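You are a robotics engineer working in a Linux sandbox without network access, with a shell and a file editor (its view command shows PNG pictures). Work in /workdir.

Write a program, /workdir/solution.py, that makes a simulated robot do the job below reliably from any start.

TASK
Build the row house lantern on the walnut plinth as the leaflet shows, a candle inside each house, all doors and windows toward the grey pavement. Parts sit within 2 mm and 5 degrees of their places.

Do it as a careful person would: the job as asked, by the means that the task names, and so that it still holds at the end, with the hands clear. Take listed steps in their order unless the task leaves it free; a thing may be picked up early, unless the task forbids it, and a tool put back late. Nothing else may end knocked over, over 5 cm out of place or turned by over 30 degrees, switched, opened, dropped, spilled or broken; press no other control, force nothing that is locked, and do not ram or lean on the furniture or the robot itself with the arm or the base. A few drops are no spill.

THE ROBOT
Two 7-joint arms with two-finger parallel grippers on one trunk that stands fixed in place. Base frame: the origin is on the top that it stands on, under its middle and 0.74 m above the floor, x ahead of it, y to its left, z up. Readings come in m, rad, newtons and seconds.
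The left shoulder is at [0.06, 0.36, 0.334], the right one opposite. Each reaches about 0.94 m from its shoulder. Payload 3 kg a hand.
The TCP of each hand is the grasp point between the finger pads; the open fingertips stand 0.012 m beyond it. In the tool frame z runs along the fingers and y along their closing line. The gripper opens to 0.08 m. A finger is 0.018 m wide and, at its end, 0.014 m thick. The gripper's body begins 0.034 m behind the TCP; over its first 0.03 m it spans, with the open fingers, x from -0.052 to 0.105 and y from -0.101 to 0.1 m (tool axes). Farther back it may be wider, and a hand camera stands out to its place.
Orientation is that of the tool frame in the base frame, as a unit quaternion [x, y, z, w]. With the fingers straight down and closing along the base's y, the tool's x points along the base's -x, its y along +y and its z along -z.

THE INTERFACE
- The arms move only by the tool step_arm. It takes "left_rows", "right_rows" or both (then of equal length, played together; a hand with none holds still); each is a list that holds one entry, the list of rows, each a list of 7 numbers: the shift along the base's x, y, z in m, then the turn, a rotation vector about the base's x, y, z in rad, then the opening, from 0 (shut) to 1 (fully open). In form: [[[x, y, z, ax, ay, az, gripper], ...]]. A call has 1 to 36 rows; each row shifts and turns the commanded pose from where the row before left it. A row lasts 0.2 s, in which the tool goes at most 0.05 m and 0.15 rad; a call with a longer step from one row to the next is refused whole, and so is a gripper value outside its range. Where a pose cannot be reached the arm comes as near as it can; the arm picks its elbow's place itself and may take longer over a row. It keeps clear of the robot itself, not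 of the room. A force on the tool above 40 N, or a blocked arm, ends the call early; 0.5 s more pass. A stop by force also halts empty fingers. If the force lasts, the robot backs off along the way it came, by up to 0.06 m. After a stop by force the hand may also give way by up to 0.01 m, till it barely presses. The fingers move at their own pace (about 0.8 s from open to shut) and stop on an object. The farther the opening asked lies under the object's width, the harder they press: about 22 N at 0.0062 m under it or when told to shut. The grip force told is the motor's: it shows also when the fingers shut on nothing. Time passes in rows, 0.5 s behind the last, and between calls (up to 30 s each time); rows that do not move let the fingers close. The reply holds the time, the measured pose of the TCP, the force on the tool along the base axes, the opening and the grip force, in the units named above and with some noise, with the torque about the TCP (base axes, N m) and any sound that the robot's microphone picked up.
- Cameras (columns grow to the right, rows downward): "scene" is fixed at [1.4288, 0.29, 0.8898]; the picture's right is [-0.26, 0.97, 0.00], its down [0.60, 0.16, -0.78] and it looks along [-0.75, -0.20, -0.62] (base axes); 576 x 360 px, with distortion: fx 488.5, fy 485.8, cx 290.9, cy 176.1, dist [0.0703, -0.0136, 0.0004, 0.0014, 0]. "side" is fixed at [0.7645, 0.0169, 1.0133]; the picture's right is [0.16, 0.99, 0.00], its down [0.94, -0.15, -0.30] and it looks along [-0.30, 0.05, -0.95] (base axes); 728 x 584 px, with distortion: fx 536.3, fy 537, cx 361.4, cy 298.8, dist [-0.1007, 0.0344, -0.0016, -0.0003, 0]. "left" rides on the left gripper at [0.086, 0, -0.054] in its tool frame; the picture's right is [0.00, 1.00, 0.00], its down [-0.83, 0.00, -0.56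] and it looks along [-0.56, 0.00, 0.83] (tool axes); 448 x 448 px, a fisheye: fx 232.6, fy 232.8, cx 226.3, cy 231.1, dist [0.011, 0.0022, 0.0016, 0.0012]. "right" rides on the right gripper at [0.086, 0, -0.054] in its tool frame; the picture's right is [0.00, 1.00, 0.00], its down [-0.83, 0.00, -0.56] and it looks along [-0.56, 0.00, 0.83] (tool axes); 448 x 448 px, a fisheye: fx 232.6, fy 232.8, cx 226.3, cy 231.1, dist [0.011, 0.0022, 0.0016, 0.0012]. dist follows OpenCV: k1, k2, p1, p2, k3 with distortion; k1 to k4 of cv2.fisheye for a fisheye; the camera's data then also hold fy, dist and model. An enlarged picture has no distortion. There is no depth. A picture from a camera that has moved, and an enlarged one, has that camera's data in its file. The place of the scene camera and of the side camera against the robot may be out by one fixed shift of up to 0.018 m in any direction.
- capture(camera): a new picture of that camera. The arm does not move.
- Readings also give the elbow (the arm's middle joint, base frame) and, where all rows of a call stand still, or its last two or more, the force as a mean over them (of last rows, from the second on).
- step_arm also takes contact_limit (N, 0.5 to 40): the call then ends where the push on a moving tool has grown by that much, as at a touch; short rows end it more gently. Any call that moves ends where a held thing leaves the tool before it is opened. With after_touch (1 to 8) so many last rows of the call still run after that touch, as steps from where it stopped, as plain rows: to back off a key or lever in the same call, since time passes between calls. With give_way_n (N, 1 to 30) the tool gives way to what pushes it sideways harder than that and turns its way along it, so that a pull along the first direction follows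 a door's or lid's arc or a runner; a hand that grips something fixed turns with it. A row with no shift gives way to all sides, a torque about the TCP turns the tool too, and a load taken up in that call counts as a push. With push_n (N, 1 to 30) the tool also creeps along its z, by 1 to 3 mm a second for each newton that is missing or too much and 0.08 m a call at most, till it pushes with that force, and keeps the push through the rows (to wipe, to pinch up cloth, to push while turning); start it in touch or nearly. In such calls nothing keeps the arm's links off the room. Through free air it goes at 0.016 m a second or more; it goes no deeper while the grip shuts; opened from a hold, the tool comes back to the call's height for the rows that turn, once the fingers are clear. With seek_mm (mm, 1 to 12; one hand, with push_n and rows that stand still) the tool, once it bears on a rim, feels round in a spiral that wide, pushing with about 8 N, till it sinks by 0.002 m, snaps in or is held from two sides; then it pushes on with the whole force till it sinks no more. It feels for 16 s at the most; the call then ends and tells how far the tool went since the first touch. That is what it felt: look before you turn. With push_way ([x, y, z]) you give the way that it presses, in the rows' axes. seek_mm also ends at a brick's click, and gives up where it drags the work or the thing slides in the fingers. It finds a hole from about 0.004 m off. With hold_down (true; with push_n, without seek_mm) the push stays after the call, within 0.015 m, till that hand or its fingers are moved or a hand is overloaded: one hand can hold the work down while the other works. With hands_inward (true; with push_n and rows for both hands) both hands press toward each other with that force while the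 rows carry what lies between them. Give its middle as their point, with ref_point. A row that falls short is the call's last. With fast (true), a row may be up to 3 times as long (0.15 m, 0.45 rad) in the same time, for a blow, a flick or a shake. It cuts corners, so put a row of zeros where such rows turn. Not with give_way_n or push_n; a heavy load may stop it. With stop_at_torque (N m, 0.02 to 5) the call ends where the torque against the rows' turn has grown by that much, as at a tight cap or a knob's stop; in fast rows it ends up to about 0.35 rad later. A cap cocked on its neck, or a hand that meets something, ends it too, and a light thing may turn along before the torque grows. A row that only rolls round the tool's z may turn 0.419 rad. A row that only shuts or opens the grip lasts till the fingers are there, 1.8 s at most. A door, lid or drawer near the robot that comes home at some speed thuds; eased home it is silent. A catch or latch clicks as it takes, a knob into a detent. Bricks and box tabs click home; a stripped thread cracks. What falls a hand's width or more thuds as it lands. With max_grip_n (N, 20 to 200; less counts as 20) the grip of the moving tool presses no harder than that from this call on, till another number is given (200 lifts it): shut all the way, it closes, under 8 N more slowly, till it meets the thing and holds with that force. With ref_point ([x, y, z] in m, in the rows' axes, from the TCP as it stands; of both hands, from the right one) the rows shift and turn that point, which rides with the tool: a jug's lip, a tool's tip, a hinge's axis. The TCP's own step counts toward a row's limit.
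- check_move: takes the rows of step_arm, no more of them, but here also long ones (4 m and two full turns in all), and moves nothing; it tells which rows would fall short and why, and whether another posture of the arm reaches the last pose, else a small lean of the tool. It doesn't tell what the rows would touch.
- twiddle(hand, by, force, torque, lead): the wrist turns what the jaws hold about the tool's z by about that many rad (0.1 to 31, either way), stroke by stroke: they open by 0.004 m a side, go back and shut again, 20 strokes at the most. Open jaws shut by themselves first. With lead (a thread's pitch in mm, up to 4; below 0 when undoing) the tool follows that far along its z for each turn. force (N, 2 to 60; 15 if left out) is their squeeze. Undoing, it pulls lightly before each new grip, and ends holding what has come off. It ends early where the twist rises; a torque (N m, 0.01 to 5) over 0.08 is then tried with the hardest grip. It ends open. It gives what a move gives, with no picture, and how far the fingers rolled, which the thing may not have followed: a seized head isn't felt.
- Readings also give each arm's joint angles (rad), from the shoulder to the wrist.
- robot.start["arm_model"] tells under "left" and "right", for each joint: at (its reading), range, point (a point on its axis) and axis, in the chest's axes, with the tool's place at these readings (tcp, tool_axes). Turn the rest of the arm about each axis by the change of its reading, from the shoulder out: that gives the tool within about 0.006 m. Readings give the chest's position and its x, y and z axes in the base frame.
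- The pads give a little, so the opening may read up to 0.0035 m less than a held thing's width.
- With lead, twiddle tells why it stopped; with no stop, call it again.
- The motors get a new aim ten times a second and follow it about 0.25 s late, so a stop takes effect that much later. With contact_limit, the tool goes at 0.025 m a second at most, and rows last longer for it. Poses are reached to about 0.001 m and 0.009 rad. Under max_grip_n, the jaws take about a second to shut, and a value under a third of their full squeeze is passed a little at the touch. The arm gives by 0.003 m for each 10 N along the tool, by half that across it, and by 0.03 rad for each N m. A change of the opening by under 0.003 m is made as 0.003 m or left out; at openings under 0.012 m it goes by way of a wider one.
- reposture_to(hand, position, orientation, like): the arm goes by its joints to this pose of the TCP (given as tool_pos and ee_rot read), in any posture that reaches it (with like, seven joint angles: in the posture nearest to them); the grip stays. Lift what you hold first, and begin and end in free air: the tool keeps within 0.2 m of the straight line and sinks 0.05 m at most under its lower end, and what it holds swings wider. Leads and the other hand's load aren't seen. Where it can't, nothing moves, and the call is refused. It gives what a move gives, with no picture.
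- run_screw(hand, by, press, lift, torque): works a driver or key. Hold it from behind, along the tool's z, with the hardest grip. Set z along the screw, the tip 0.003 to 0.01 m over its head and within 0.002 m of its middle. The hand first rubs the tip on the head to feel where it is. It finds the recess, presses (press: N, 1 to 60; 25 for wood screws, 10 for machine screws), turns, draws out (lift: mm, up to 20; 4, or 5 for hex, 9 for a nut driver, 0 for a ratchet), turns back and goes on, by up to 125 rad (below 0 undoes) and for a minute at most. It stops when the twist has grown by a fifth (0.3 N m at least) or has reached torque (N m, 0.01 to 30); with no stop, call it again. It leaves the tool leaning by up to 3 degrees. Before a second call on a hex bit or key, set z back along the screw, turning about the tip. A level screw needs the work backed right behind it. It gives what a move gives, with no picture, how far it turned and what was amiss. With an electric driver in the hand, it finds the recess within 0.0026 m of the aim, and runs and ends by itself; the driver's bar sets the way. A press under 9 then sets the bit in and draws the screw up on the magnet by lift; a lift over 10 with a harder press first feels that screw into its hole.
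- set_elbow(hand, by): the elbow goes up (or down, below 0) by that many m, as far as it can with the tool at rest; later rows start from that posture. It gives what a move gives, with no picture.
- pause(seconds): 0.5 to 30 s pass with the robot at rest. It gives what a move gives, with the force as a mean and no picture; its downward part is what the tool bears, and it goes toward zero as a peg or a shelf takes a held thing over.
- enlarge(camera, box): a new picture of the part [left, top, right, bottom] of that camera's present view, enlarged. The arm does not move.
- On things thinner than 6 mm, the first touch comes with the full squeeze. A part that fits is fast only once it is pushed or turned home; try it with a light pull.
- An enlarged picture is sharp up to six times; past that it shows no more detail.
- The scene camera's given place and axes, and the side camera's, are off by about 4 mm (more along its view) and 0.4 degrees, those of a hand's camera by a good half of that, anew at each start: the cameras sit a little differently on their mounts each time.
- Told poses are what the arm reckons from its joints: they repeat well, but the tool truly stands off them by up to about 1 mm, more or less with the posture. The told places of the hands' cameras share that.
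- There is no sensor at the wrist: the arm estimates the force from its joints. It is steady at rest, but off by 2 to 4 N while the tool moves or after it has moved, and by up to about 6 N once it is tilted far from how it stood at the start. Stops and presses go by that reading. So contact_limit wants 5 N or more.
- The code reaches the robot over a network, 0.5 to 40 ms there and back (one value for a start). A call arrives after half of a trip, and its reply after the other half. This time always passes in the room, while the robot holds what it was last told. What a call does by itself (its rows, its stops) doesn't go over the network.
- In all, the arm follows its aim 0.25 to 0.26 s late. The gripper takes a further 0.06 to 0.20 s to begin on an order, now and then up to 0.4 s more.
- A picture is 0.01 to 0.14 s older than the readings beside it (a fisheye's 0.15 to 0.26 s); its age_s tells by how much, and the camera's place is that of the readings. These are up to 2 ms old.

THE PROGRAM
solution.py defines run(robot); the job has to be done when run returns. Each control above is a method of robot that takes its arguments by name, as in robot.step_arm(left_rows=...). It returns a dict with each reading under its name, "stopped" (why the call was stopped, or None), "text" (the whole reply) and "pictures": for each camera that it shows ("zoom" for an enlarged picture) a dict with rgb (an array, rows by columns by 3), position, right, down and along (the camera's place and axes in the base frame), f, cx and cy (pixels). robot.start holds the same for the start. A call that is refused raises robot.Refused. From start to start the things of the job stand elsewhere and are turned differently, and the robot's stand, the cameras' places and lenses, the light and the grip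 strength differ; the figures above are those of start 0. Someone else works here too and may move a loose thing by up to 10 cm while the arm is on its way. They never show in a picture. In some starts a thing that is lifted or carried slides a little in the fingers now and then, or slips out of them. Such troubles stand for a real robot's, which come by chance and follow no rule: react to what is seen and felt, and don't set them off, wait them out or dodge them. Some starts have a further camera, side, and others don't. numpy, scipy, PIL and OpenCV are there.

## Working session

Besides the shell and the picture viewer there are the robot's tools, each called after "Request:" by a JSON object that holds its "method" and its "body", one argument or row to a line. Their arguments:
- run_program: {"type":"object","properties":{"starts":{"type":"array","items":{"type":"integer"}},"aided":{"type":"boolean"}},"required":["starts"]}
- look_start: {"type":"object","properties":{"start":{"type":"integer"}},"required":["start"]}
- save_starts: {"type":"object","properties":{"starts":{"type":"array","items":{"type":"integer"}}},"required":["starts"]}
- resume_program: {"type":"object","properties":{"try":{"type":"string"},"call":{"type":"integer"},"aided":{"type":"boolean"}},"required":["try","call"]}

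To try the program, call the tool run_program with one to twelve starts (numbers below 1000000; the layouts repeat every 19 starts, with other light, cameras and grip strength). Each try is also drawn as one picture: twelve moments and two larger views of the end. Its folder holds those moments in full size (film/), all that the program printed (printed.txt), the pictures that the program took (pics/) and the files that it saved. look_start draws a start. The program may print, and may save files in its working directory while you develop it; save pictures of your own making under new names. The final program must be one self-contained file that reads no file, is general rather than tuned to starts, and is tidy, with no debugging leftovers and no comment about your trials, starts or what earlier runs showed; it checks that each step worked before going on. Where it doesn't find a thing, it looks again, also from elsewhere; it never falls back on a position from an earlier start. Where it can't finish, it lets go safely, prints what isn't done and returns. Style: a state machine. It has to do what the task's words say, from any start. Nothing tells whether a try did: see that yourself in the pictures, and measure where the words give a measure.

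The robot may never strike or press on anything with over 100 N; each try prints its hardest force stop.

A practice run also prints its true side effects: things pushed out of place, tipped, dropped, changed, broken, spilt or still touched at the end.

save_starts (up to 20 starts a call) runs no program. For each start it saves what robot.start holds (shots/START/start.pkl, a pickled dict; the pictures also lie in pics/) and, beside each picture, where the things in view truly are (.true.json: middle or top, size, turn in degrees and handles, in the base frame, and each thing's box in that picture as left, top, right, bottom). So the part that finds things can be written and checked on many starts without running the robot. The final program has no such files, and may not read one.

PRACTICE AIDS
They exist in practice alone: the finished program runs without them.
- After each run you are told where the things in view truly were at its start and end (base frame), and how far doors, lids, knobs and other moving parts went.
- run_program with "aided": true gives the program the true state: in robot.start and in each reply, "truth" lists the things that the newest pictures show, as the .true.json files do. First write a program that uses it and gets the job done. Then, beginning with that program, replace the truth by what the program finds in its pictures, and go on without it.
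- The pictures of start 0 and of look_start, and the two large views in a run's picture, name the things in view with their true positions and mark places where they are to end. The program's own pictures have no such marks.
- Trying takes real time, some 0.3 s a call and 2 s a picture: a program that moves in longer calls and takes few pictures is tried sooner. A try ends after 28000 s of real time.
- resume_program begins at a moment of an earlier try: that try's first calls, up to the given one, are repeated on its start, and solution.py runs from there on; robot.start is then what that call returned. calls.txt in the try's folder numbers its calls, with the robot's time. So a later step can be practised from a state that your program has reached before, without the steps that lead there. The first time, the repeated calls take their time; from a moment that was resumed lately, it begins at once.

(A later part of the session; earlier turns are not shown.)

```bash
cd /workdir; cat dev/src/p5_see.py dev/x_log.py
```

```text
# ---------------------------------------------------------------- pictures

# Each paint as the logs of brightness, red over green and green over blue, in a light
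# that makes the table TABLE_COLOUR: three means, then three spreads.
TABLE_COLOUR = np.array([176.0, 166.0, 136.0])
PAINTS = {
    'table': (5.05, 0.06, 0.19, 0.18, 0.018, 0.024),
    'floor': (4.8, 0.07, 0.13, 0.15, 0.02, 0.025),
    'wood': (4.15, 0.35, 0.28, 0.4, 0.05, 0.05),
    'walnut': (3.95, 0.23, 0.23, 0.3, 0.05, 0.06),
    'white': (5.25, 0.0, 0.07, 0.3, 0.022, 0.033),
    'pale': (5.05, 0.12, 0.23, 0.25, 0.04, 0.05),
    'grey': (4.84, 0.0, 0.08, 0.15, 0.02, 0.03),
    'red': (4.1, 0.78, 0.25, 0.55, 0.18, 0.11),
    'teal': (4.25, -0.4, 0.08, 0.45, 0.14, 0.05),
    'yellow': (4.7, 0.22, 0.68, 0.4, 0.06, 0.16),
    'navy': (4.4, -0.09, -0.16, 0.3, 0.04, 0.06),
    'slate': (4.2, -0.03, 0.04, 0.45, 0.03, 0.04),
    'clay': (4.6, 0.53, 0.33, 0.35, 0.07, 0.06),
    'green': (4.3, -0.3, 0.53, 0.28, 0.08, 0.09),
}
BACKGROUND = ('table', 'wood', 'walnut', 'floor')
CAMERA_SLOPE = 34 * DEG


def sample(image, pixels):
    pixels = np.asarray(pixels, np.float32)
    return cv2.remap(image, pixels.reshape(len(pixels), -1, 2), None, cv2.INTER_LINEAR).reshape(
        pixels.shape[:-1] + image.shape[2:])


def camera_frame(data):
    axes = np.stack([data['right'], data['down'], data['along']], 1)
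    return pose(data['position'], Rotation.from_matrix(axes).as_matrix())


class Picture:
    """An enlarged picture from a hand camera, with the maps that are worked out from it."""

    def __init__(self, camera, data):
        self.camera, self.told, self.rgb = camera, camera_frame(data), data['rgb']
        self.focus, self.middle = data['f'], np.array([data['cx'], data['cy']]) - 0.5
        arm = camera.arm
        self.tool = arm.tool
        self.hand = [Thing(FINGER, arm.tool @ frame) for frame in finger_frames(arm.gap)] + [Thing(PALM, arm.tool)]
        self.load = [arm.load.at(arm.tool @ arm.load.frame)] if arm.load else []
        self.maps = {}

    @property
    def frame(self):
        return self.told @ self.camera.error

    @property
    def eye(self):
        return self.frame[:3, 3]

    def project(self, points):
        """The pixels of points, and their depths."""
        local = carry(inverse(self.frame), points)
        depths = np.maximum(local[..., 2], MM)
        return local[..., :2] * (self.focus / depths)[..., None] + self.middle, depths

    def frames(self, points, border=4):
        pixels = self.project(points)[0]
        return ((pixels > border) & (pixels < np.array(self.rgb.shape[1::-1]) - 1 - border)).all(-1)

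    def unhidden(self, points, covers):
        result, eye = np.ones(len(points), bool), self.eye
        for thing in self.hand + self.load + covers:
            result[result] = ~thing.hides(eye, points[result])
        return result

    def shows(self, points, covers):
        result = self.frames(points)
        result[result] = self.unhidden(points[result], covers)
        return result

    def grain(self, point):
        """The size of a pixel at a point."""
        return self.project(point)[1] / self.focus

    @cached_property
    def balanced(self):
        return cv2.GaussianBlur((self.rgb * self.camera.gains).astype(np.float32), (0, 0), 0.8)

    @cached_property
    def tone(self):
        return np.sqrt(self.balanced + 10)

    @cached_property
    def colours(self):
        red, green, blue = cv2.split(np.log(self.balanced + 8))
        return np.stack([(red + green + blue) / 3, red - green, green - blue])

    def likelihood(self, paint):
        if ('likelihood', paint) not in self.maps:
            mean, spread = np.float32(PAINTS[paint]).reshape(2, 3, 1, 1)
            off = (((self.colours - mean) / spread) ** 2).sum(0)
            self.maps['likelihood', paint] = (1 + off / 10) ** -6.5 / spread.prod()
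        return self.maps['likelihood', paint]

    def painted(self, paint):
        """For each pixel, the odds (0 to 1) that it shows a paint and not the background."""
        if paint not in self.maps:
            own = self.likelihood(paint)
            self.maps[paint] = own / (own + 4 + sum(self.likelihood(other) for other in BACKGROUND if other != paint))
        return self.maps[paint]

    @cached_property
    def thin_edges(self):
        """At each edge pixel, a vector at twice the angle of the edge's normal."""
        across, down = (cv2.Sobel(self.tone, cv2.CV_32F, k, 1 - k) / 8 for k in (1, 0))
        xx, xy, yy = dots(across, across), dots(across, down), dots(down, down)
        angle, strength = np.arctan2(2 * xy, xx - yy), np.hypot(2 * xy, xx - yy)
        grid = np.indices(strength.shape)[::-1].transpose(1, 2, 0)
        step = np.stack([np.cos(angle / 2), np.sin(angle / 2)], -1)
        crest = (strength >= sample(strength, grid + step)) & (strength > sample(strength, grid - step))
        faint = max(0.1 ** 2, 10 * np.median(strength))
        weight = crest * strength / (strength + faint)
        return np.float32(np.stack([weight * np.cos(angle), weight * np.sin(angle)], -1))

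    def edges(self, blur):
        """The thin edges, spread over so many pixels with their height kept."""
        grade = max(0, round(2 * np.log2(blur)))
        if grade not in self.maps:
            blur = 2 ** (grade / 2)
            self.maps[grade] = cv2.GaussianBlur(self.thin_edges, (0, 0), blur) * np.float32(2.5 * blur)
        return self.maps[grade]


class Camera:
    """A hand's camera.  error corrects its told place, gains its colours."""

    def __init__(self, arm):
        data = arm.robot.start['pictures'][arm.name]
        self.arm, self.focus, self.middle = arm, data['f'], np.array([data['cx'], data['cy']])
        self.size = np.array(data['rgb'].shape[1::-1])
        self.mount = inverse(arm.tool) @ camera_frame(data)
        self.error, self.gains, self.calibrated = np.eye(4), None, False

    def viewpoint(self, target, azimuth, slope, distance):
        """The tool's pose that shows a target from an azimuth, at a slope off the vertical."""
        rotation = hand_turn(azimuth, CAMERA_SLOPE - slope)
        camera = pose(rotation=rotation) @ self.mount
        return pose(target - distance * camera[:3, 2] - camera[:3, 3], rotation)

    def enlarge(self, direction, half):
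        """A picture round a direction (angles right and down from the axis), half as wide as that angle."""
        half = np.clip(half * self.focus, self.size[0] / 12, self.size[0] / 3)
        middle = np.clip(self.middle + np.array(direction) * self.focus, half + 30, self.size - half - 30)
        box = [int(corner) for corner in (*(middle - half), *(middle + half))]
        return Picture(self, self.arm.robot.enlarge(camera=self.arm.name, box=box)['pictures']['zoom'])

    def picture_of(self, point, radius):
        local = carry(inverse(self.arm.tool @ self.mount), point)
        return self.enlarge(unit(local[:2]) * np.arctan2(length(local[:2]), local[2]), np.arctan2(radius, length(local)))

    def balance(self, pictures, points):
        """Sets the gains from points of the table's plane, most of which are bare table."""
        colours = np.concatenate([sample(picture.rgb, picture.project(points[picture.shows(points, [])])[0])
                                  for picture in pictures]).astype(float)
        red, _, blue = colours.T
        warm = colours[(red > blue * np.percentile(red / (blue + 1), 15))]
        ranked = warm[np.argsort(warm.sum(1))]
        self.gains = TABLE_COLOUR / np.median(ranked[len(ranked) // 2:], axis=0)


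# ---------------------------------------------------------------- fitting shapes to pictures

@dataclass
class Outline:
    """The edge samples of a thing that a picture shows."""
    points: np.ndarray
    across: np.ndarray
    spans: np.ndarray
    normals: np.ndarray

    @classmethod
    def of(cls, thing, picture, shown, most=None):
        shape, frame = thing.shape, picture.frame
        index = shape.edges_seen(carry(inverse(thing.frame), frame[:3, 3]))
        if most and len(index) > most:
            index = index[np.linspace(0, len(index) - 1, most).astype(int)]
        points = carry(thing.frame, shape.edge_points[index])
        keep = shown(points)
        index, points = index[keep], points[keep]
        across = np.cross(unit(points - frame[:3, 3]), shape.edge_ways[index] @ thing.frame[:3, :3].T)
        return cls(points, unit(across), shape.edge_spans[index] * length(across), across @ frame[:3, :2])

    def response(self, picture, blur, shifts):
        """How well each sample, at each shift, lies on an edge that runs its way: -1 to 1."""
        x, y = unit(self.normals).T
        edges = picture.edges(blur / picture.grain(self.points.mean(0)))
        found = sample(edges, picture.project(self.points + shifts[:, None])[0])
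        return np.clip(found[..., 0] * (x * x - y * y) + found[..., 1] * (2 * x * y), -1, 1)

    def offsets(self, picture, reach):
        """How far each sample lies from the edge near it, and the weight of that finding."""
        pixels, depths = picture.project(self.points)
        normals = unit(self.normals)
        grains = depths / picture.focus * length(self.across @ picture.frame[:3, :2])
        reach = max(1.5, round(reach / grains.mean()))
        steps = np.arange(-reach - 1, reach + 1.1, 0.5)
        lines = pixels[:, None] + steps[:, None] * normals[:, None]
        profile = sum(sample(picture.tone, lines + side * normals[:, None, ::-1] * (-1, 1)) for side in (-2, 0, 2)) / 3
        slope = length(profile[:, 2:] - profile[:, :-2])
        before, middle, after = slope[:, :-2], slope[:, 1:-1], slope[:, 2:]
        merit = ((middle > before) & (middle >= after)) * np.sqrt(middle) * np.exp(-0.85 * (steps[2:-2] / reach) ** 2)
        best = np.arange(len(merit)), merit.argmax(1)
        before, middle, after = before[best], middle[best], after[best]
        found = steps[2:-2][best[1]] + 0.25 * (before - after) / np.minimum(before - 2 * middle + after, -1e-9)
        trust = (merit[best] > 0) * middle ** 2 / (middle ** 2 + 0.15 ** 2)
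        offsets = np.where(trust > 0, found, 0) * grains
        outlying = 1 + (offsets / (0.4 * reach * grains)) ** 2
        return offsets, trust / outlying * self.spans / (2 * MM) / ((0.35 * MM) ** 2 + (0.5 * grains) ** 2)

    def leverage(self, pivot):
        """How a shift and a turn about a pivot move each sample across its edge."""
        return np.hstack([self.across, np.cross(self.points - pivot, self.across)])


def paint_response(thing, picture, shown, shifts, most=80):
    """For each shift, how well the thing's faces show their paints (-1 to 1), or None."""
    index, slants = thing.shape.skin_seen(carry(inverse(thing.frame), picture.eye))
    index, slants = (array[::1 + len(index) // most] for array in (index, slants))
    points = carry(thing.frame, thing.shape.skin[index])
    keep = shown(points)
    points, slants, paints = points[keep], slants[keep], thing.shape.paints[thing.shape.skin_faces[index[keep]]]
    total = np.zeros(len(shifts))
    for paint in set(paints):
        pixels = picture.project(points[paints == paint] + shifts[:, None])[0]
        total += sample(2 * picture.painted(paint) - 1, pixels) @ slants[paints == paint]
    return total / (slants.sum() + 1e-9)


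def unit_range(values):
    return values / (values.max() + 1e-9)


def sweep(thing, frames, shifts, pictures, covers, blur, shy=0.0):
    """The thing at the one of these poses and shifts that fits best; of equal ones, the nearest."""
    turns = np.array([length(turn_between(thing.frame[:3, :3], frame[:3, :3])) for frame in frames])
    scores = -shy * len(pictures) * (unit_range(turns)[:, None] + unit_range(length(shifts)))
    for (i, frame), picture in itertools.product(enumerate(frames), pictures):
        def shown(points):
            return picture.unhidden(points, covers)
        outline = Outline.of(thing.at(frame), picture, shown, 140)
        if len(outline.points) > 10:
            scores[i] += outline.response(picture, blur, shifts) @ outline.spans / outline.spans.sum()
            scores[i] += 0.4 * paint_response(thing.at(frame), picture, shown, shifts)
    i, j = np.unravel_index(scores.argmax(), scores.shape)
    return thing.at(shifted(frames[i], shifts[j]))


def slack(shift, rise, tip, spin, axes=np.eye(3)):
    """How firmly a pose is known beforehand, from its spreads along and about axes."""
    spreads = np.array([*np.broadcast_to(shift, 2), rise, *np.broadcast_to(tip, 2), spin])
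    both = np.kron(np.eye(2), axes)
    return both @ np.diag(spreads ** -2.0) @ both.T


STANDING = slack(10 * MM, 0.01 * MM, 0.005 * DEG, 10 * DEG)
CLOSE_UP = slack(2 * MM, 0.5 * MM, 0.02 * DEG, 2 * DEG)
TUMBLED = slack(10 * MM, 3 * MM, 6 * DEG, 10 * DEG)


def refine(thing, pictures, covers, firmness=STANDING, reaches=(1.5, 1.0, 0.7, 0.5)):
    """The thing, moved until its edges lie on those of the pictures."""
    moved = np.zeros(6)
    for reach in reaches:
        matrix, pull = firmness.copy(), -firmness @ moved
        for picture in pictures:
            outline = Outline.of(thing, picture, lambda points: picture.shows(points, covers))
            if len(outline.points) > 5:
                offsets, weights = outline.offsets(picture, reach * MM)
                leverage = outline.leverage(thing.centre)
                matrix += leverage.T * weights @ leverage
                pull += leverage.T * weights @ offsets
        step = np.linalg.solve(matrix, pull)
        moved += step
        thing = thing.at(nudged(thing.frame, step, thing.centre))
    return thing


@dataclass
class Fit:
    """How well pictures bear out a thing.

    seen is the length of its edges in view, edges the share of them that is there, paint the
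    share of its faces in the right colour, and evidence a sum that ranks rival readings.
    """
    thing: Thing
    seen: float = 0.0
    edges: float = 0.0
    paint: float = 0.0
    evidence: float = 0.0
    lead: float = np.inf

    @classmethod
    def of(cls, thing, pictures, covers, blur=0.6 * MM):
        fit, still = cls(thing), np.zeros((1, 3))
        for picture in pictures:
            def shown(points):
                return picture.shows(points, covers)
            outline = Outline.of(thing, picture, shown)
            if len(outline.points) > 5:
                span = outline.spans.sum()
                fit.seen += span
                fit.edges += outline.response(picture, blur, still)[0] @ outline.spans
                fit.paint += span * (1 + paint_response(thing, picture, shown, still)[0]) / 2
        fit.evidence = fit.edges - 0.35 * fit.seen
        fit.edges, fit.paint = fit.edges / (fit.seen + 1e-9), fit.paint / (fit.seen + 1e-9)
        return fit


def calibrate(camera, thing, pictures, covers):
    """Finds the camera's error, and with it the pose of a thing that it shows from several sides."""
    count = 12 + 3 * len(pictures)
    firmness = np.diag(np.full(count, (0.5 * MM) ** -2))
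    firmness[:6, :6] = slack(10 * MM, 0.3 * MM, 0.05 * DEG, 10 * DEG)
    firmness[6:12, 6:12] = slack(2.5 * MM, 3.5 * MM, 0.2 * DEG, 0.2 * DEG)
    moved = np.zeros(count)
    for reach in (None, 1.5, 1.0, 0.7, 0.5, 0.5):
        matrix, pull = firmness.copy(), -firmness @ moved
        for i, picture in enumerate(pictures):
            own = slice(12 + 3 * i, 15 + 3 * i)
            here = thing.at(shifted(thing.frame, moved[own]))
            found = here if reach else settle(here, [picture], covers, 8 * MM)
            outline = Outline.of(found, picture, lambda points: picture.shows(points, covers))
            if len(outline.points) < 20:
                continue
            offsets, weights = outline.offsets(picture, (reach or 1) * MM)
            offsets += dots(outline.across, outline.points - carry(here.frame @ inverse(found.frame), outline.points))
            leverage = np.zeros((len(offsets), count))
            leverage[:, :6], leverage[:, own] = outline.leverage(thing.centre), outline.across
            leverage[:, 6:12] = -outline.leverage(picture.eye) @ np.kron(np.eye(2), picture.frame[:3, :3])
            weights *= 0.3
            matrix += leverage.T * weights @ leverage
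            pull += leverage.T * weights @ offsets
        step = np.linalg.solve(matrix, pull)
        moved += step
        thing = thing.at(nudged(thing.frame, step[:6], thing.centre))
        camera.error = camera.error @ pose(step[6:9], turn(step[9:12]))
    return thing


def square(reach, count, first=X, second=Y):
    """Shifts on a grid, count of them to each side of the middle."""
    steps = np.linspace(-reach, reach, 2 * count + 1)
    return (steps[:, None, None] * first + steps[:, None] * second).reshape(-1, 3)


def turned(thing, angles, axis=Z):
    """The thing's pose, turned about its middle by each of the angles."""
    return [nudged(thing.frame, np.append(np.zeros(3), angle * axis), thing.centre) for angle in angles]


def is_round(thing):
    return thing.kind.spun and abs(thing.frame[2, 2]) > 0.9


def settle(thing, pictures, covers, reach, firmness=STANDING):
    """The thing at its best fit within a reach of where it is thought to be."""
    while reach > 1.5 * MM:
        step = reach / 6
        angles = [0] if is_round(thing) else np.arange(-1, 2) * min(2 * step / thing.shape.radius, 8 * DEG)
        thing = sweep(thing, turned(thing, angles), square(reach, 6), pictures, covers, max(0.6 * step, 0.5 * MM), 0.04)
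        reach = 1.3 * step
    return refine(thing, pictures, covers, firmness)


def settle_held(thing, picture):
    """The fit of a held thing, which may have slid or swivelled between the pads."""
    ahead, closing, along = picture.tool[:3, :3].T
    picture.load = []
    firmness = slack((1 * MM, 1 * MM), 1 * MM, (0.1 * DEG, 3 * DEG), 0.1 * DEG, picture.tool[:3, :3])
    fits = [Fit.of(refine(thing, [picture], [], firmness), [picture], [], 0.3 * MM)]
    for reach, swivel, blur in ((15 * MM, 7 * DEG, 1.2 * MM), (3 * MM, 2 * DEG, 0.5 * MM)):
        frames = turned(thing, np.arange(-4, 5) * swivel, closing)
        thing = sweep(thing, frames, square(reach, 8, ahead, along), [picture], [], blur)
    fits.append(Fit.of(refine(thing, [picture], [], firmness), [picture], [], 0.3 * MM))
    return Fit.of(fits[int(fits[1].edges > fits[0].edges + 0.03)].thing, [picture], [])
import pickle as _pk, time as _time, traceback as _tb
_OUT=[]
def _say(*a): print('   ',*a)
class _Log:
    def __init__(s,robot): s.r=robot; s.start=robot.start; s.Refused=robot.Refused; s.log=[]; s.n=0; s.t=0; s.truth={}
    def __getattr__(s,name):
        f=getattr(s.r,name)
        def call(**kw):
            s.n+=1; t=_time.time()
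            try: rep=f(**kw)
            except s.Refused as e: s.log.append((name,kw,str(e),0)); raise
            c=dict(rep); c['pictures']={k:{a:b for a,b in v.items() if a!='rgb'} for k,v in rep.get('pictures',{}).items()}
            s.t=rep.get('time',s.t); s.last=rep
            if rep.get('stopped'): _say('stopped@%d:'%s.n,str(rep['stopped'])[8:90])
            if name=='check_move' and 'would fall short' in rep['text']: _say('refused way@%d'%s.n)
            s.log.append((name,kw,c,_time.time()-t)); return rep
        return call
def _fs(fit): return 'e%.2f p%.2f s%.0f'%(fit.edges,fit.paint,fit.seen*1e3)
def _err(thing):
    tr=[t for t in (getattr(_ROBOT,'last',{}).get('truth') or [])]
    if not tr: return ''
    t=min(tr,key=lambda t:length(np.array(t['centre'])-thing.centre)); d=(thing.frame[:3,3]-np.array(t['centre']))[:2]*1e3
    if length(d)>30: return ''
    return 'err %.1f %.1f y%.1f'%(*d,0 if thing.kind.spun else wrapped(heading(thing.frame)-t['yaw']*DEG)/DEG)
def _wrap(owner,name,after):
    f=getattr(owner,name) if not isinstance(owner,dict) else owner[name]
    def g(*a,**k):
        r=f(*a,**k); after(r,*a); return r
    if isinstance(owner,dict): owner[name]=g
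    else: setattr(owner,name,g)
_wrap(Builder,'refit',lambda r,b,t,p,*a:_say('refit@%d'%_ROBOT.n,t.kind.name,_fs(r),'moved',((r.thing.frame-t.frame)[:3,3]*1e3).round(1),_err(r.thing)))
_wrap(globals(),'settle_held',lambda r,t,p:_say('held@%d'%_ROBOT.n,_fs(r),'moved',((r.thing.frame-t.frame)[:3,3]@p.tool[:3,:3]*1e3).round(1),'turn %.1f'%(mismatch(r.thing,t.frame)[2]/DEG),_err(r.thing)))
_wrap(Scene,'examine',lambda r,s,k,rests,spot,pics,c:_STATE=='inspect' and _say('examine@%d'%_ROBOT.n,r.thing.kind.name,len(rests),_fs(r),'lead %.0f lean %.0f'%(min(r.lead*1e3,999),lean(r.thing.frame)/DEG),_err(r.thing)))
_wrap(Arm,'feel_down',lambda r,a,*x:_say('feel %.1f'%(r*1e3),'force',a.force.round(1)))
_wrap(globals(),'mismatch',lambda r,*a:_STATE=='verify' and _say('mismatch %.2f %.2f mm %.1f deg'%(r[0]*1e3,r[1]*1e3,r[2]/DEG)))
_wrap(Arm,'trim',lambda r,a,e:_say('trim',((a.tool-e)[:3,3]*1e3).round(1)))
def _bundle(cam,things,pics):
    n=6+4*len(things)+6*len(pics); F=np.zeros(n); F[:3]=(2*MM)**-2; F[3:6]=(.2*DEG)**-2
    for k,t in enumerate(things): F[6+4*k:10+4*k]=np.array([5*MM,5*MM,1*MM,(.01 if t.kind.spun else 5)*DEG])**-2
    o=6+4*len(things)
    for i in range(len(pics)): F[o+6*i:o+6*i+6]=[(.5*MM)**-2]*3+[(.04*DEG)**-2]*3
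    moved=np.zeros(n)
    for reach in (2,1.5,1,.7,.5,.5):
        M=np.diag(F); g=-F*moved
        for i,p in enumerate(pics):
            for k,t in enumerate(things):
                ol=Outline.of(t,p,lambda P:p.shows(P,[c for c in things if c is not t]))
                if len(ol.points)<8: continue
                off,w=ol.offsets(p,reach*MM); J=np.zeros((len(off),n)); J[:,6+4*k:10+4*k]=ol.leverage(t.centre)[:,[0,1,2,5]]
                J[:,:6]=J[:,o+6*i:o+6*i+6]=-ol.leverage(p.eye)@np.kron(np.eye(2),p.frame[:3,:3]); M+=J.T*w@J; g+=J.T*w@off
        s=np.linalg.solve(M,g); moved+=s
        for k,t in enumerate(things): a=s[6+4*k:10+4*k]; t.frame=nudged(t.frame,np.r_[a[:3],0,0,a[3]],t.centre)
        cam.error=cam.error@pose(s[:3],turn(s[3:6]))
        for i,p in enumerate(pics): a=s[o+6*i:o+6*i+6]; p.told=p.told@cam.error@pose(a[:3],turn(a[3:]))@inverse(cam.error)
    return moved[:6]
def _measure(b):
    cam=b.camera; pics=[]; c=b.plinth.centre+.04*Z
    for az in (-90,-135,180,135,90,45,0,-45):
        if b.go_to([cam.viewpoint(c,heading(b.plinth.frame)+az*DEG,sl*DEG,d) for d in(.3,.36,.45) for sl in(50,40,28)]): pics.append(cam.picture_of(c,.145))
    steps=[s for s in b.steps if s in b.placed and s.kind is not CANDLE]; things=[b.plinth]+[b.placed[s] for s in steps]
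    m=_bundle(cam,things,pics); print('MEASURE',len(pics),'views; camera',(m[:3]*1e3).round(1),(m[3:]/DEG).round(2))
    for s in steps:
        e=inverse(b.plinth.frame@s.place)@b.placed[s].frame
        print('OFF %-20s %d %5.1f %5.1f %5.1f yaw %4.1f'%(s.kind.name,s.panel,*(e[:3,3]*1e3),0 if s.kind.spun else heading(e)/DEG))
_finish=Builder.finish
def _fin(b):
    try:
        if b.placed and not b.arm.load: _measure(b)
    except Exception: _tb.print_exc()
    return _finish(b)
Builder.finish=_fin
_STATE=None; _T0=_time.time(); _SNAP=[]
def _snapshot(b): return dict(n=_ROBOT.n,state=_STATE,things=[(t.kind.name,t.kind is PLINTH,t.frame.copy()) for t in b.scene.things],cams={a.name:(c.error.copy(),c.gains) for a,c in b.cameras.items()},
    load=b.arm and b.arm.load and (b.arm.load.kind.name,b.arm.load.frame.copy()),step=b.step and b.steps.index(b.step),placed={b.steps.index(s):b.scene.things.index(t) for s,t in b.placed.items() if t in b.scene.things})
def _state(name):
    f=getattr(Builder,name)
    def g(b):
        global _STATE
        _STATE=name; _SNAP.append(_snapshot(b)); t=_time.process_time()
        r=f(b); cpu=_time.process_time()-t
        extra=''
        if name=='choose': extra='== %s'%b.step
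        if name=='plan' and r is State.APPROACH: s=b.stance; extra='%s final=%s az%.0f tilt%.0f gap%.0f at %s'%(b.arm.name,b.errand.final,hand_azimuth(s.tool)/DEG,np.arcsin(s.tool[2,0])/DEG,s.gap*1e3,inverse(s.grip.frame)[:3,3].round(3))
        if name=='grasp': extra='gap %.1f'%(b.arm.gap*1e3)
        if name in('survey','take_stock'): extra='%d things'%len(b.scene.things)
        if name=='calibrate': extra='%s %s'%((b.camera.error[:3,3]*1e3).round(1),(turn_between(np.eye(3),b.camera.error[:3,:3])/DEG).round(2))
        if extra or cpu>5: print('%s>%s n%d t%.0f real%.0f cpu%.0f %s'%(name,r.name,_ROBOT.n,_ROBOT.t,_time.time()-_T0,cpu,extra))
        return r
    setattr(Builder,name,g)
for _s in State:
    if _s is not State.DONE: _state(_s.name.lower())
_run=run
def run(robot):
    global _ROBOT
    _ROBOT=p=_Log(robot)
    try: _run(p)
    finally: _pk.dump(dict(start=robot.start,log=p.log,snaps=_SNAP),open('calls.pkl','wb'))
```

```bash
cd /workdir; cat dev/src/p6_find.py dev/src/p7_plan.py dev/src/p2_kit.py
```

```text
# ---------------------------------------------------------------- finding things

CERTAIN, SURE, LIKELY = 0.65, 0.5, 0.4


def look_alikes(kind):
    storeys = [GROUND.get(kind.paint), UPPER.get(kind.paint)]
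    return storeys if kind in storeys else [kind]


def best_views(pictures, point, radius, covers, count=2):
    """The pictures that show most of a ball round a point."""
    ball = point + square(0.7 * radius, 2)
    shares = np.array([picture.shows(ball, covers).mean() for picture in pictures])
    return [pictures[i] for i in np.argsort(-shares, kind='stable')[:count] if shares[i] > max(0.2, shares.max() / 2)]


class Scene:
    """All that is known to stand on the table."""

    def __init__(self, fixtures):
        self.fixtures, self.things = fixtures, []

    def all(self, *kinds):
        return [thing for thing in self.things if thing.kind in kinds]

    def others(self, *things):
        return self.fixtures + [thing for thing in self.things if thing not in things]

    def floor(self, points):
        """The height of what a part would stand on at these points."""
        heights = np.zeros(points.shape[:-1])
        for thing in self.all(TRAY, PLINTH):
            inside = (np.abs(carry(inverse(thing.frame), points))[..., :2] < thing.shape.half[:2]).all(-1)
            heights[inside] = (TRAY_FLOOR if thing.kind is TRAY else SLAB) * MM
        return heights

    def resting(self, kind, rotation, spot):
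        """A thing of a kind that lies in this turn with its middle over a spot."""
        height = self.floor(spot) * bool(kind.pads) - (kind.shape.vertices @ rotation[2]).min()
        return Thing(kind.shape, pose([*(spot - rotation @ kind.shape.centre)[:2], height], rotation), kind)

    def spots(self, kind, pictures, covers, middle, reach):
        """The free spots near a middle where the pictures show a blob of a kind's paint, the likeliest first."""
        step = max(4 * MM, kind.shape.radius / 12)
        count = int(reach / step)
        grid = square(count * step, count) + (*middle[:2], 4 * MM + kind.shape.half[2] * (0.5 if kind is LEAFLET else 1.2))
        votes, views = np.zeros((2, len(grid)), np.float32)
        for picture in pictures:
            shown = picture.shows(grid, covers)
            if shown.any():
                votes[shown] += sample(picture.painted(kind.paint), picture.project(grid[shown])[0])
                views[shown] += 1
        share = (votes / np.maximum(views, 1)).reshape(2 * count + 1, -1)
        near, far = (cv2.GaussianBlur(share, (0, 0), k * kind.shape.half[:2].max() / step) for k in (0.55, 1.4))
        heat = near - 0.9 * far
        peaks = np.flatnonzero((heat == cv2.dilate(heat, np.ones((5, 5)))) & (heat > 0.04))
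        solids = [thing for thing in covers if thing.kind not in (TRAY, PLINTH)]
        return [spot for spot in grid[peaks[np.argsort(-heat.flat[peaks])]] if clearance(solids, spot[None]) > 6 * MM]

    def seek(self, kind, rest, spot, pictures, covers):
        """The best fit near a spot for a kind of thing in one of its rests, turned any way."""
        size, upright = kind.shape.radius, rest is kind.rests[0]
        steps = 1 if kind.spun and abs(rest[2, 2]) > 0.9 else 40 if size > 0.1 else 36 if upright else 24
        angles = np.arange(steps) * 2 * np.pi / steps
        reach = max(0.6 * size, 16 * MM)
        shifts = square(reach, 7)
        shifts[:, 2] = (self.floor(spot + shifts) - self.floor(spot)) * bool(kind.pads)
        frames = [self.resting(kind, turn(angle * Z) @ rest, spot).frame for angle in angles]
        thing = sweep(Thing(kind.shape, frames[0], kind), frames, shifts, pictures, covers, reach / 11)
        return self.readings([kind], [0], thing, pictures, covers, reach / 4)[0]

    def readings(self, kinds, angles, thing, pictures, covers, reach=5 * MM):
        """The fits of a thing when read as each kind and turned by each angle, the best first."""
        fits = []
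        for kind, angle in itertools.product(kinds, angles):
            rival = self.resting(kind, thing.frame[:3, :3] @ turn(angle * Z), thing.centre)
            firmness = STANDING if kind is LEAFLET or lean(rival.frame) < 2 * DEG else TUMBLED
            fits.append(Fit.of(settle(rival, pictures, covers, reach, firmness), pictures, covers))
        return sorted(fits, key=lambda fit: -fit.evidence)

    def examine(self, kind, rests, spot, pictures, covers):
        """The best fit near a spot among a kind's rests, its look-alikes and its four sides."""
        fit = max((self.seek(kind, rest, spot, pictures, covers) for rest in rests), key=lambda fit: fit.evidence)
        if kind.spun or kind is LEAFLET or fit.edges < 0.6 * LIKELY:
            return fit
        angles = np.arange(2 if kind is TRAY else 4) * np.pi / 2
        best, second, *_ = self.readings(look_alikes(kind), angles, fit.thing, pictures, covers)
        best.lead = best.evidence - second.evidence
        return best

    def search(self, kind, rests, pictures, middle, reach, wanted):
        """Adds up to so many things that look like a kind and are not yet known."""
        spots, doubtful = self.spots(kind, pictures, self.others(), middle, reach)[:wanted + 7], []
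        wanted += len(self.things)
        for spot in spots:
            views = best_views(pictures, spot, kind.shape.radius, self.others(), 2 if kind.pads else 3)
            if views and len(self.things) < wanted:
                fit = self.examine(kind, rests, spot, views, self.others())
                self.admit(fit) if fit.edges > SURE else doubtful.append(fit)
        for fit in sorted(doubtful, key=lambda fit: -fit.edges):
            if len(self.things) < wanted and fit.edges > LIKELY:
                self.admit(fit)

    def recheck(self, things, pictures, bar=LIKELY):
        """Forgets those of the things that pictures no longer show in their places."""
        for thing in things:
            covers = self.others(thing)
            views = best_views(pictures, thing.centre, thing.shape.radius, covers)
            if views and Fit.of(settle(thing, views, covers, 3 * MM), views, covers).edges < bar:
                self.things.remove(thing)

    def admit(self, fit):
        """Takes a fit for a thing if it is well seen and stands clear of the known ones."""
        thing = fit.thing
        if fit.seen > 3 * thing.shape.radius and fit.paint > (0.3 if thing.kind.pads else 0.1):
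            if clearance(self.things, carry(thing.frame, thing.shape.hull[::3])) > -3.5 * MM:
                self.things.append(thing)

    def free_spots(self, part, near, count=4):
        """Level spots between the trays and the plinth where a part has most room, close to a point."""
        corners = np.concatenate([carry(thing.frame, thing.shape.vertices) for thing in self.all(TRAY, PLINTH)])
        outline = cv2.convexHull(np.float32(corners[:, :2]))
        grid = square(0.4, 20) + near * (1, 1, 0)
        grid = grid[[cv2.pointPolygonTest(outline, point[:2].tolist(), True) > 30 * MM for point in grid]]
        heights = self.floor(grid[:, None] + square(part.shape.radius + 10 * MM, 2))
        grid = grid[(np.ptp(heights, axis=1) == 0) & (heights[:, 0] < SLAB * MM)]
        room = np.min([thing.distance(grid + 15 * MM * Z, 0.12) for thing in self.others(part) if thing.kind is not TRAY], 0)
        spots = []
        for i in np.argsort(0.2 * length(grid - near) - room):
            if room[i] > part.shape.radius + 15 * MM and all(length(grid[i] - spot) > 0.09 for spot in spots):
                spots.append(grid[i])
        return spots[:count]
# ---------------------------------------------------------------- planning grips

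MAX_LEAN = 62 * DEG
MARGINS = ((6 * MM, 0.0), (3.5 * MM, 1.0), (2 * MM, 3.0))


@dataclass(eq=False)
class Grip:
    """How the fingers hold a part: the tool's pose in the part's frame."""
    kind: Kind
    frame: np.ndarray
    width: float
    cost: float = 0.0

    @property
    def load(self):
        return Thing(self.kind.shape, inverse(self.frame), self.kind)


def grips(kind):
    for rank, (axis, shift, height) in enumerate(kind.pads):
        centre = np.array([shift, 0, height] if axis else [0, shift, height]) * MM
        for azimuth in (0,) if kind.spun else (0, 180) if axis else (90, -90):
            for tilt in range(-180, 180, 10):
                rotation = hand_turn(azimuth * DEG, tilt * DEG)
                yield Grip(kind, pose(centre - PAD_CENTRE * rotation[:, 2], rotation), kind.widths[axis], 0.6 * rank)


def spins(kind, frame):
    """The poses in which a part is just as it is in this one."""
    if not kind.spun:
        return [frame]
    first = np.arctan2(frame[2, 1], frame[2, 0]) if lean(frame) > 10 * DEG else -heading(frame)
    return [frame @ pose(rotation=turn((first + angle * DEG) * Z)) for angle in range(0, 360, 12)]


@dataclass(eq=False)
class Stance:
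    """The hand on a part at one end of a transfer."""
    planner: 'Planner'
    grip: Grip
    frame: np.ndarray
    cost: float

    @property
    def tool(self):
        return self.frame @ self.grip.frame

    @cached_property
    def opening(self):
        """The widest gap for which the fingers have room, with the cost of its tightness; or None."""
        things = self.planner.things + [Thing(self.grip.kind.shape, self.frame)]
        for margin, cost in MARGINS:
            gap = self.grip.width + 2 * margin
            if sweeps_clear(things, [self.tool], hand_points(gap), 0.45 * margin):
                return gap, cost
        return None

    @property
    def gap(self):
        return self.opening[0]

    @cached_property
    def way(self):
        return self.planner.way_to(self.tool, self.gap)

    @cached_property
    def is_allowed(self):
        return self.planner.allows(self.way)


def cheapest(options):
    """Those of the options (tuples of stances) that the hand has room for and the arm a way to, by cost."""
    queue = [(sum(stance.cost for stance in option), i, False) for i, option in enumerate(options)]
    heapq.heapify(queue)
    while queue:
        cost, i, measured = heapq.heappop(queue)
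        if not measured and all(stance.opening for stance in options[i]):
            heapq.heappush(queue, (cost + sum(stance.opening[1] for stance in options[i]), i, True))
        elif measured and all(stance.way for stance in options[i]):
            yield options[i]


class Planner:
    """Finds grips and ways for one arm among things.

    Given a posture, it supposes the arm to be in it.  With some whim, it tries other grips than the best.
    """

    def __init__(self, arm, things, posture=None, whim=0):
        self.arm, self.things, self.supposed, self.whim = arm, things + [TABLE], posture is not None, whim
        self.joints = arm.easy_posture(*posture) if self.supposed else arm.joints
        self.tool = arm.chain(self.joints)[0] if self.supposed else arm.tool

    def way_to(self, tool, gap, ceiling=LOOSE):
        return self.arm.route(self.joints, self.tool, tool, self.things, gap, self.arm.load, ceiling)

    def allows(self, way):
        return self.supposed or self.arm.can_drive(way.poses)

    def visit(self, tools, ceiling):
        """A way to the first of these poses that has room round it, or None."""
        points = bulk_points(self.arm.gap, self.arm.load)
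        for tool in tools:
            if self.arm.reaches(tool) and sweeps_clear(self.things, [tool], points, LINK_ROOM):
                way = self.way_to(tool, self.arm.gap, ceiling)
                if way and self.allows(way):
                    return way
        return None

    def stances(self, grip, frames):
        for frame in frames:
            tool = frame @ grip.frame
            tilt, roll = np.pi - lean(tool), abs(tool[2, 1])
            if tilt < MAX_LEAN and roll < 0.5 and self.arm.reaches(tool):
                twist = abs(wrapped(hand_azimuth(tool) - self.arm.bearing(tool[:3, 3])))
                yield Stance(self, grip, frame, grip.cost / 2 + tilt / (20 * DEG) + 10 * roll + 0.2 * twist)

    def transfer(self, part, goals, useful):
        """The best stances for taking up a part and putting it at a useful one of the goals, or None."""
        starts, options, dice = spins(part.kind, part.frame), [], np.random.default_rng(self.whim)
        for grip in grips(part.kind):
            grip.cost += min(self.whim, 3) * dice.random()
            picks = list(self.stances(grip, starts))
            options += itertools.product(picks, self.stances(grip, goals) if picks else ())
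        for pick, put in itertools.islice((pair for pair in cheapest(options) if useful(pair[1].frame)), 60):
            onward = self.arm.route(pick.way.posture, pick.tool, put.tool, self.things, put.gap, pick.grip.load)
            if onward and pick.is_allowed and put.is_allowed:
                return pick, put
        return None

    def delivery(self, grip, goals, useful):
        """The best stance for putting the part that is held at a useful one of the goals, or None."""
        options = [(put,) for put in self.stances(grip, goals)]
        return next((put for put, in cheapest(options) if useful(put.frame) and put.is_allowed), None)


def anywhere(frame):
    return True


# ---------------------------------------------------------------- the leaflet's steps

@dataclass(eq=False)
class Step:
    """One part's place in the plinth's frame, its panel on the leaflet and the step just under it."""
    panel: int
    kind: Kind
    place: np.ndarray
    under: 'Step' = None

    def __str__(self):
        return f'the {self.kind.name} of panel {self.panel}'

    @property
    def support(self):
        """The step that this one mates with; None for the plinth."""
        return self.under if self.under and self.under.kind is not CANDLE else None


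def leaflet_steps():
    steps, tops = [], {}

    def add(panel, kind, house, x=0, y=0, z=0):
        place = pose(np.array([(house - 1) * PITCH + x, ROW + y, SLAB + z]) * MM)
        tops[house] = Step(panel, kind, place, tops.get(house))
        steps.append(tops[house])

    eaves = GROUND_HEIGHT + UPPER_HEIGHT
    for house in range(3):
        add(2, CANDLE, house, z=DISC)
    for panel, kinds, height in ((3, GROUND, 0), (4, UPPER, GROUND_HEIGHT)):
        for house, paint in enumerate(COLOURS):
            add(panel, kinds[paint], house, z=height)
    add(5, UPPER['teal'], 1, z=eaves)
    add(6, GABLE, 0, z=eaves)
    add(6, MANSARD, 2, z=eaves)
    add(6, FLAT, 1, z=eaves + UPPER_HEIGHT)
    add(7, CHIMNEY, 2, *MANSARD_PEG + eaves * Z)
    add(7, CHIMNEY, 1, *FLAT_PEG + (eaves + UPPER_HEIGHT) * Z)
    return steps + [Step(8, TREE, pose(np.array(where) * MM)) for where in TREE_PEGS]
# ---------------------------------------------------------------- the kit (sizes in mm)

WIDTH, DEPTH = 28, 26
GROUND_HEIGHT, UPPER_HEIGHT = 42, 36
SLAB, PITCH, ROW, DISC = 16, 58.5, 5, 0.4
TREE_PEGS = ((-108, -15, SLAB), (108, -15, SLAB))
FLAT_PEG, MANSARD_PEG = (12, 10, 14), (-8, 12, 27)
TRAY_FLOOR = 5


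def facade(x, half, low, high, paint, out=0.3):
    corners = ((-half, low), (half, low), (half, high), (-half, high))
    return patch([(x + a, -DEPTH - out, z) for a, z in corners], paint)


def window(x, half, low, high):
    return [facade(x, half, low + 1, high - 0.5, '-', 0.2),
            facade(x, half + 1.7, low - 2, low + 0.3, 'white', 0.6),
            facade(x, half + 1.7, high, high + 3, 'white', 0.5)]


def peg(x, y, z):
    return lathed([(0, z), (4, z), (4, z + 7.8), (2.8, z + 9), (0, z + 9)], 'pale', x, y, 16)


def storey(paint, height, front):
    top = height + 5
    return Shape([boxy([(24, 22, 0), (WIDTH, DEPTH, 0), (WIDTH, DEPTH, height), (23.1, 21.1, height),
                  (23.1, 21.1, top - 1.3), (21.8, 19.8, top), (19.3, 17.3, top), (19.3, 17.3, height - 4),
                  (24, 22, height - 4), (24, 22, 0)],
                 f'{paint} {paint} {paint} pale pale pale - - -')] + front)


def ground_floor(paint):
    door = [facade(-13.3, 8, 0.5, 34, 'white'), facade(-13.3, 6, 1, 31, '-', 0.5)]
    return storey(paint, GROUND_HEIGHT, door + window(10.6, 8.2, 14, 33))


def upper_floor(paint):
    return storey(paint, UPPER_HEIGHT, window(-12, 5.4, 9, 28) + window(12, 5.4, 9, 28))


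def roof(profile, paint):
    return boxy([(0, 0, 8), (24, 22, 8), (24, 22, 0), (WIDTH, DEPTH, 0)] + profile,
                '- - ' + f'{paint} ' * (len(profile) + 1))


def gable_roof():
    return Shape([roof([(WIDTH, DEPTH, 9), (0.2, DEPTH, 35), (0, 0, 35)], 'navy'),
                  patch([(x, -DEPTH - 0.4, 16.4 + z) for x, z in circle(5, 16)], 'white')])


def flat_roof():
    return Shape([roof([(WIDTH, DEPTH, 14), (0, 0, 14)], 'white'), peg(*FLAT_PEG),
                  block((-WIDTH, WIDTH), (-DEPTH, -20), (14, 20), 'white')])


def mansard_roof():
    return Shape([roof([(WIDTH, DEPTH, 9), (19.2, DEPTH, 27), (0, 0, 27)], 'slate'), peg(*MANSARD_PEG),
                  facade(-9, 4.2, 10, 21, 'white', 1), facade(9, 4.2, 10, 21, 'white', 1)])


def candle():
    return Shape([lathed([(0, 0), (17.5, 0), (17.5, 16.6), (0, 16.6)], 'white'),
                  lathed([(0, 17), (1.5, 17), (4, 22), (0.8, 31.5), (0, 31.5)], 'yellow', sides=12)])


def chimney_pot():
    return Shape([lathed([(4.5, 0), (7, 0), (7, 18), (8, 18), (8, 22), (4.5, 22), (4.5, 0)],
                         'clay clay clay clay clay -', sides=20)], 1.5 * MM)


def tree():
    return Shape([lathed([(0, 0), (12, 0), (12, 14), (4, 14), (4, 26), (6.5, 26), (13, 33), (13, 48), (3, 64), (0, 64)],
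                         '- - - - green green green green green', sides=20)])


def wedge(x, i, j):
    """One of the four corners of the socket at x."""
    def ring(inset, z):
        a, b, leg = 23.1 - inset, 21.1 - inset, 18 - 3.4 * inset
        return [(x + i * u, ROW + j * v, z) for u, v in ((a, b), (a - leg, b), (a, b - leg))][::i * j]
    rings = [ring(0, SLAB), ring(0, SLAB + 3.8), ring(1.2, SLAB + 5)]
    return loft([[np.mean(rings[0], 0)] * 3, *rings, [np.mean(rings[-1], 0)] * 3], 'pale')


def plinth(sockets):
    rounding = [(1.4, 0), (0.3, 0.5), (0, 1.6), (0, SLAB - 1.6), (0.3, SLAB - 0.5), (1.4, SLAB)]
    lofts = [boxy([(0, 0, 0), *((125 - inset, 45 - inset, z) for inset, z in rounding), (0, 0, SLAB)], 'walnut'),
             block((-87.3, 87.3), (-42.2, -25.2), (SLAB, SLAB + 1.3), 'grey')]
    for x in sockets:
        lofts.append(patch([(x + a, ROW + b, SLAB + DISC) for a, b in circle(17.5, 24)], 'yellow'))
        lofts += [wedge(x, i, j) for i in (-1, 1) for j in (-1, 1)]
    return Shape(lofts + [peg(*where) for where in TREE_PEGS], 3 * MM)


def tray():
    """The outside of a tray, and its floor and rims as its bulk."""
    a, b, height = 126, 123, 12
    rims = [block((-a - 1, a + 1), side * np.array([b - 8, b + 1]), (0, height)) for side in (-1, 1)]
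    rims += [block(side * np.array([a - 8, a + 1]), (-b - 1, b + 1), (0, height)) for side in (-1, 1)]
    return Shape([block((-a, a), (-b, b), (0, height - 1), 'wood')], 8 * MM,
                 rims + [block((-a, a), (-b, b), (0, TRAY_FLOOR))])


def leaflet():
    """The leaflet's face with its dark view from above, and the board with its stand as its bulk."""
    sheet, panel = (patch([(xs[i], y, zs[j]) for i, j in ((0, 0), (1, 0), (1, 1), (0, 1))], paint)
                    for xs, y, zs, paint in (((-211, 211), 0, (0, 305), 'white'), ((11, 191), -0.5, (13, 77), '-')))
    return Shape([sheet, panel], 10 * MM, [block((-213, 213), (-1, 40), (0, 308))])


def holds(height, shifts=(), heights=(), across=None):
    """Where the pads may lie, the best first: closing axis (y is 1), shift along the face, height."""
    along = [(0, height)] + [(0, z) for z in heights] + [(s * x, height) for x in shifts for s in (-1, 1)]
    crosswise = [] if across is None else [(0, x, z - height + across) for x, z in along]
    return [(1, x, z) for x, z in along] + crosswise


class Kind:
    """A sort of thing.

    paint is the colour that picks it out, pads says where it may be held, and a spun one is round.
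    rests are the turns in which it can lie on a table, the right one first.
    """

    def __init__(self, name, shape, paint, pads=(), rests=((X, 0),), spun=False, width=2 * DEPTH):
        self.name, self.shape, self.paint, self.pads, self.spun = name, shape, paint, pads, spun
        self.rests = [turn(axis * angle * DEG) for axis, angle in rests]
        self.widths = 2 * WIDTH * MM, width * MM


def box_rests(sideways, *more):
    return (X, 0), (Y, sideways), (Y, -sideways), (X, 90), (X, -90), *more


COLOURS = ('red', 'teal', 'yellow')
GROUND = {paint: Kind(f'{paint} ground floor', ground_floor(paint), paint,
                      holds(33, (11, 19), (37, 22, 10), 33), box_rests(90, (X, 180))) for paint in COLOURS}
UPPER = {paint: Kind(f'{paint} upper floor', upper_floor(paint), paint,
                     holds(27, (11, 19), (31, 18, 10), 27), box_rests(90, (X, 180))) for paint in COLOURS}
GABLE = Kind('gable roof', gable_roof(), 'navy', holds(15, (9,), (18, 21), 12), box_rests(137))
FLAT = Kind('flat roof', flat_roof(), 'white', holds(12.5, (11, 19), (15, 17.5, 7), 12.5), box_rests(90, (X, 175)))
MANSARD = Kind('mansard roof', mansard_roof(), 'slate', holds(17, (10,), (20, 23), 12), box_rests(116, (X, 167)))
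CANDLE = Kind('candle', candle(), 'white', holds(17, (), (19.5, 8)), ((Y, 0), (Y, 90), (Y, 139)), True, 35)
CHIMNEY = Kind('chimney pot', chimney_pot(), 'clay', holds(17, (), (21, 13, 6)), ((Y, 0), (Y, 87), (Y, 180)), True, 16)
TREE = Kind('tree', tree(), 'green', holds(42, (), (47, 36)), ((Y, 0), (Y, 88)), True, 26)
PLINTH = Kind('plinth', plinth((-PITCH, 0, PITCH)), 'walnut')
BARE_PLINTH = Kind('plinth', plinth(()), 'walnut')
TRAY = Kind('tray', tray(), 'wood')
LEAFLET = Kind('leaflet', leaflet(), 'white', rests=((X, -30),))
```

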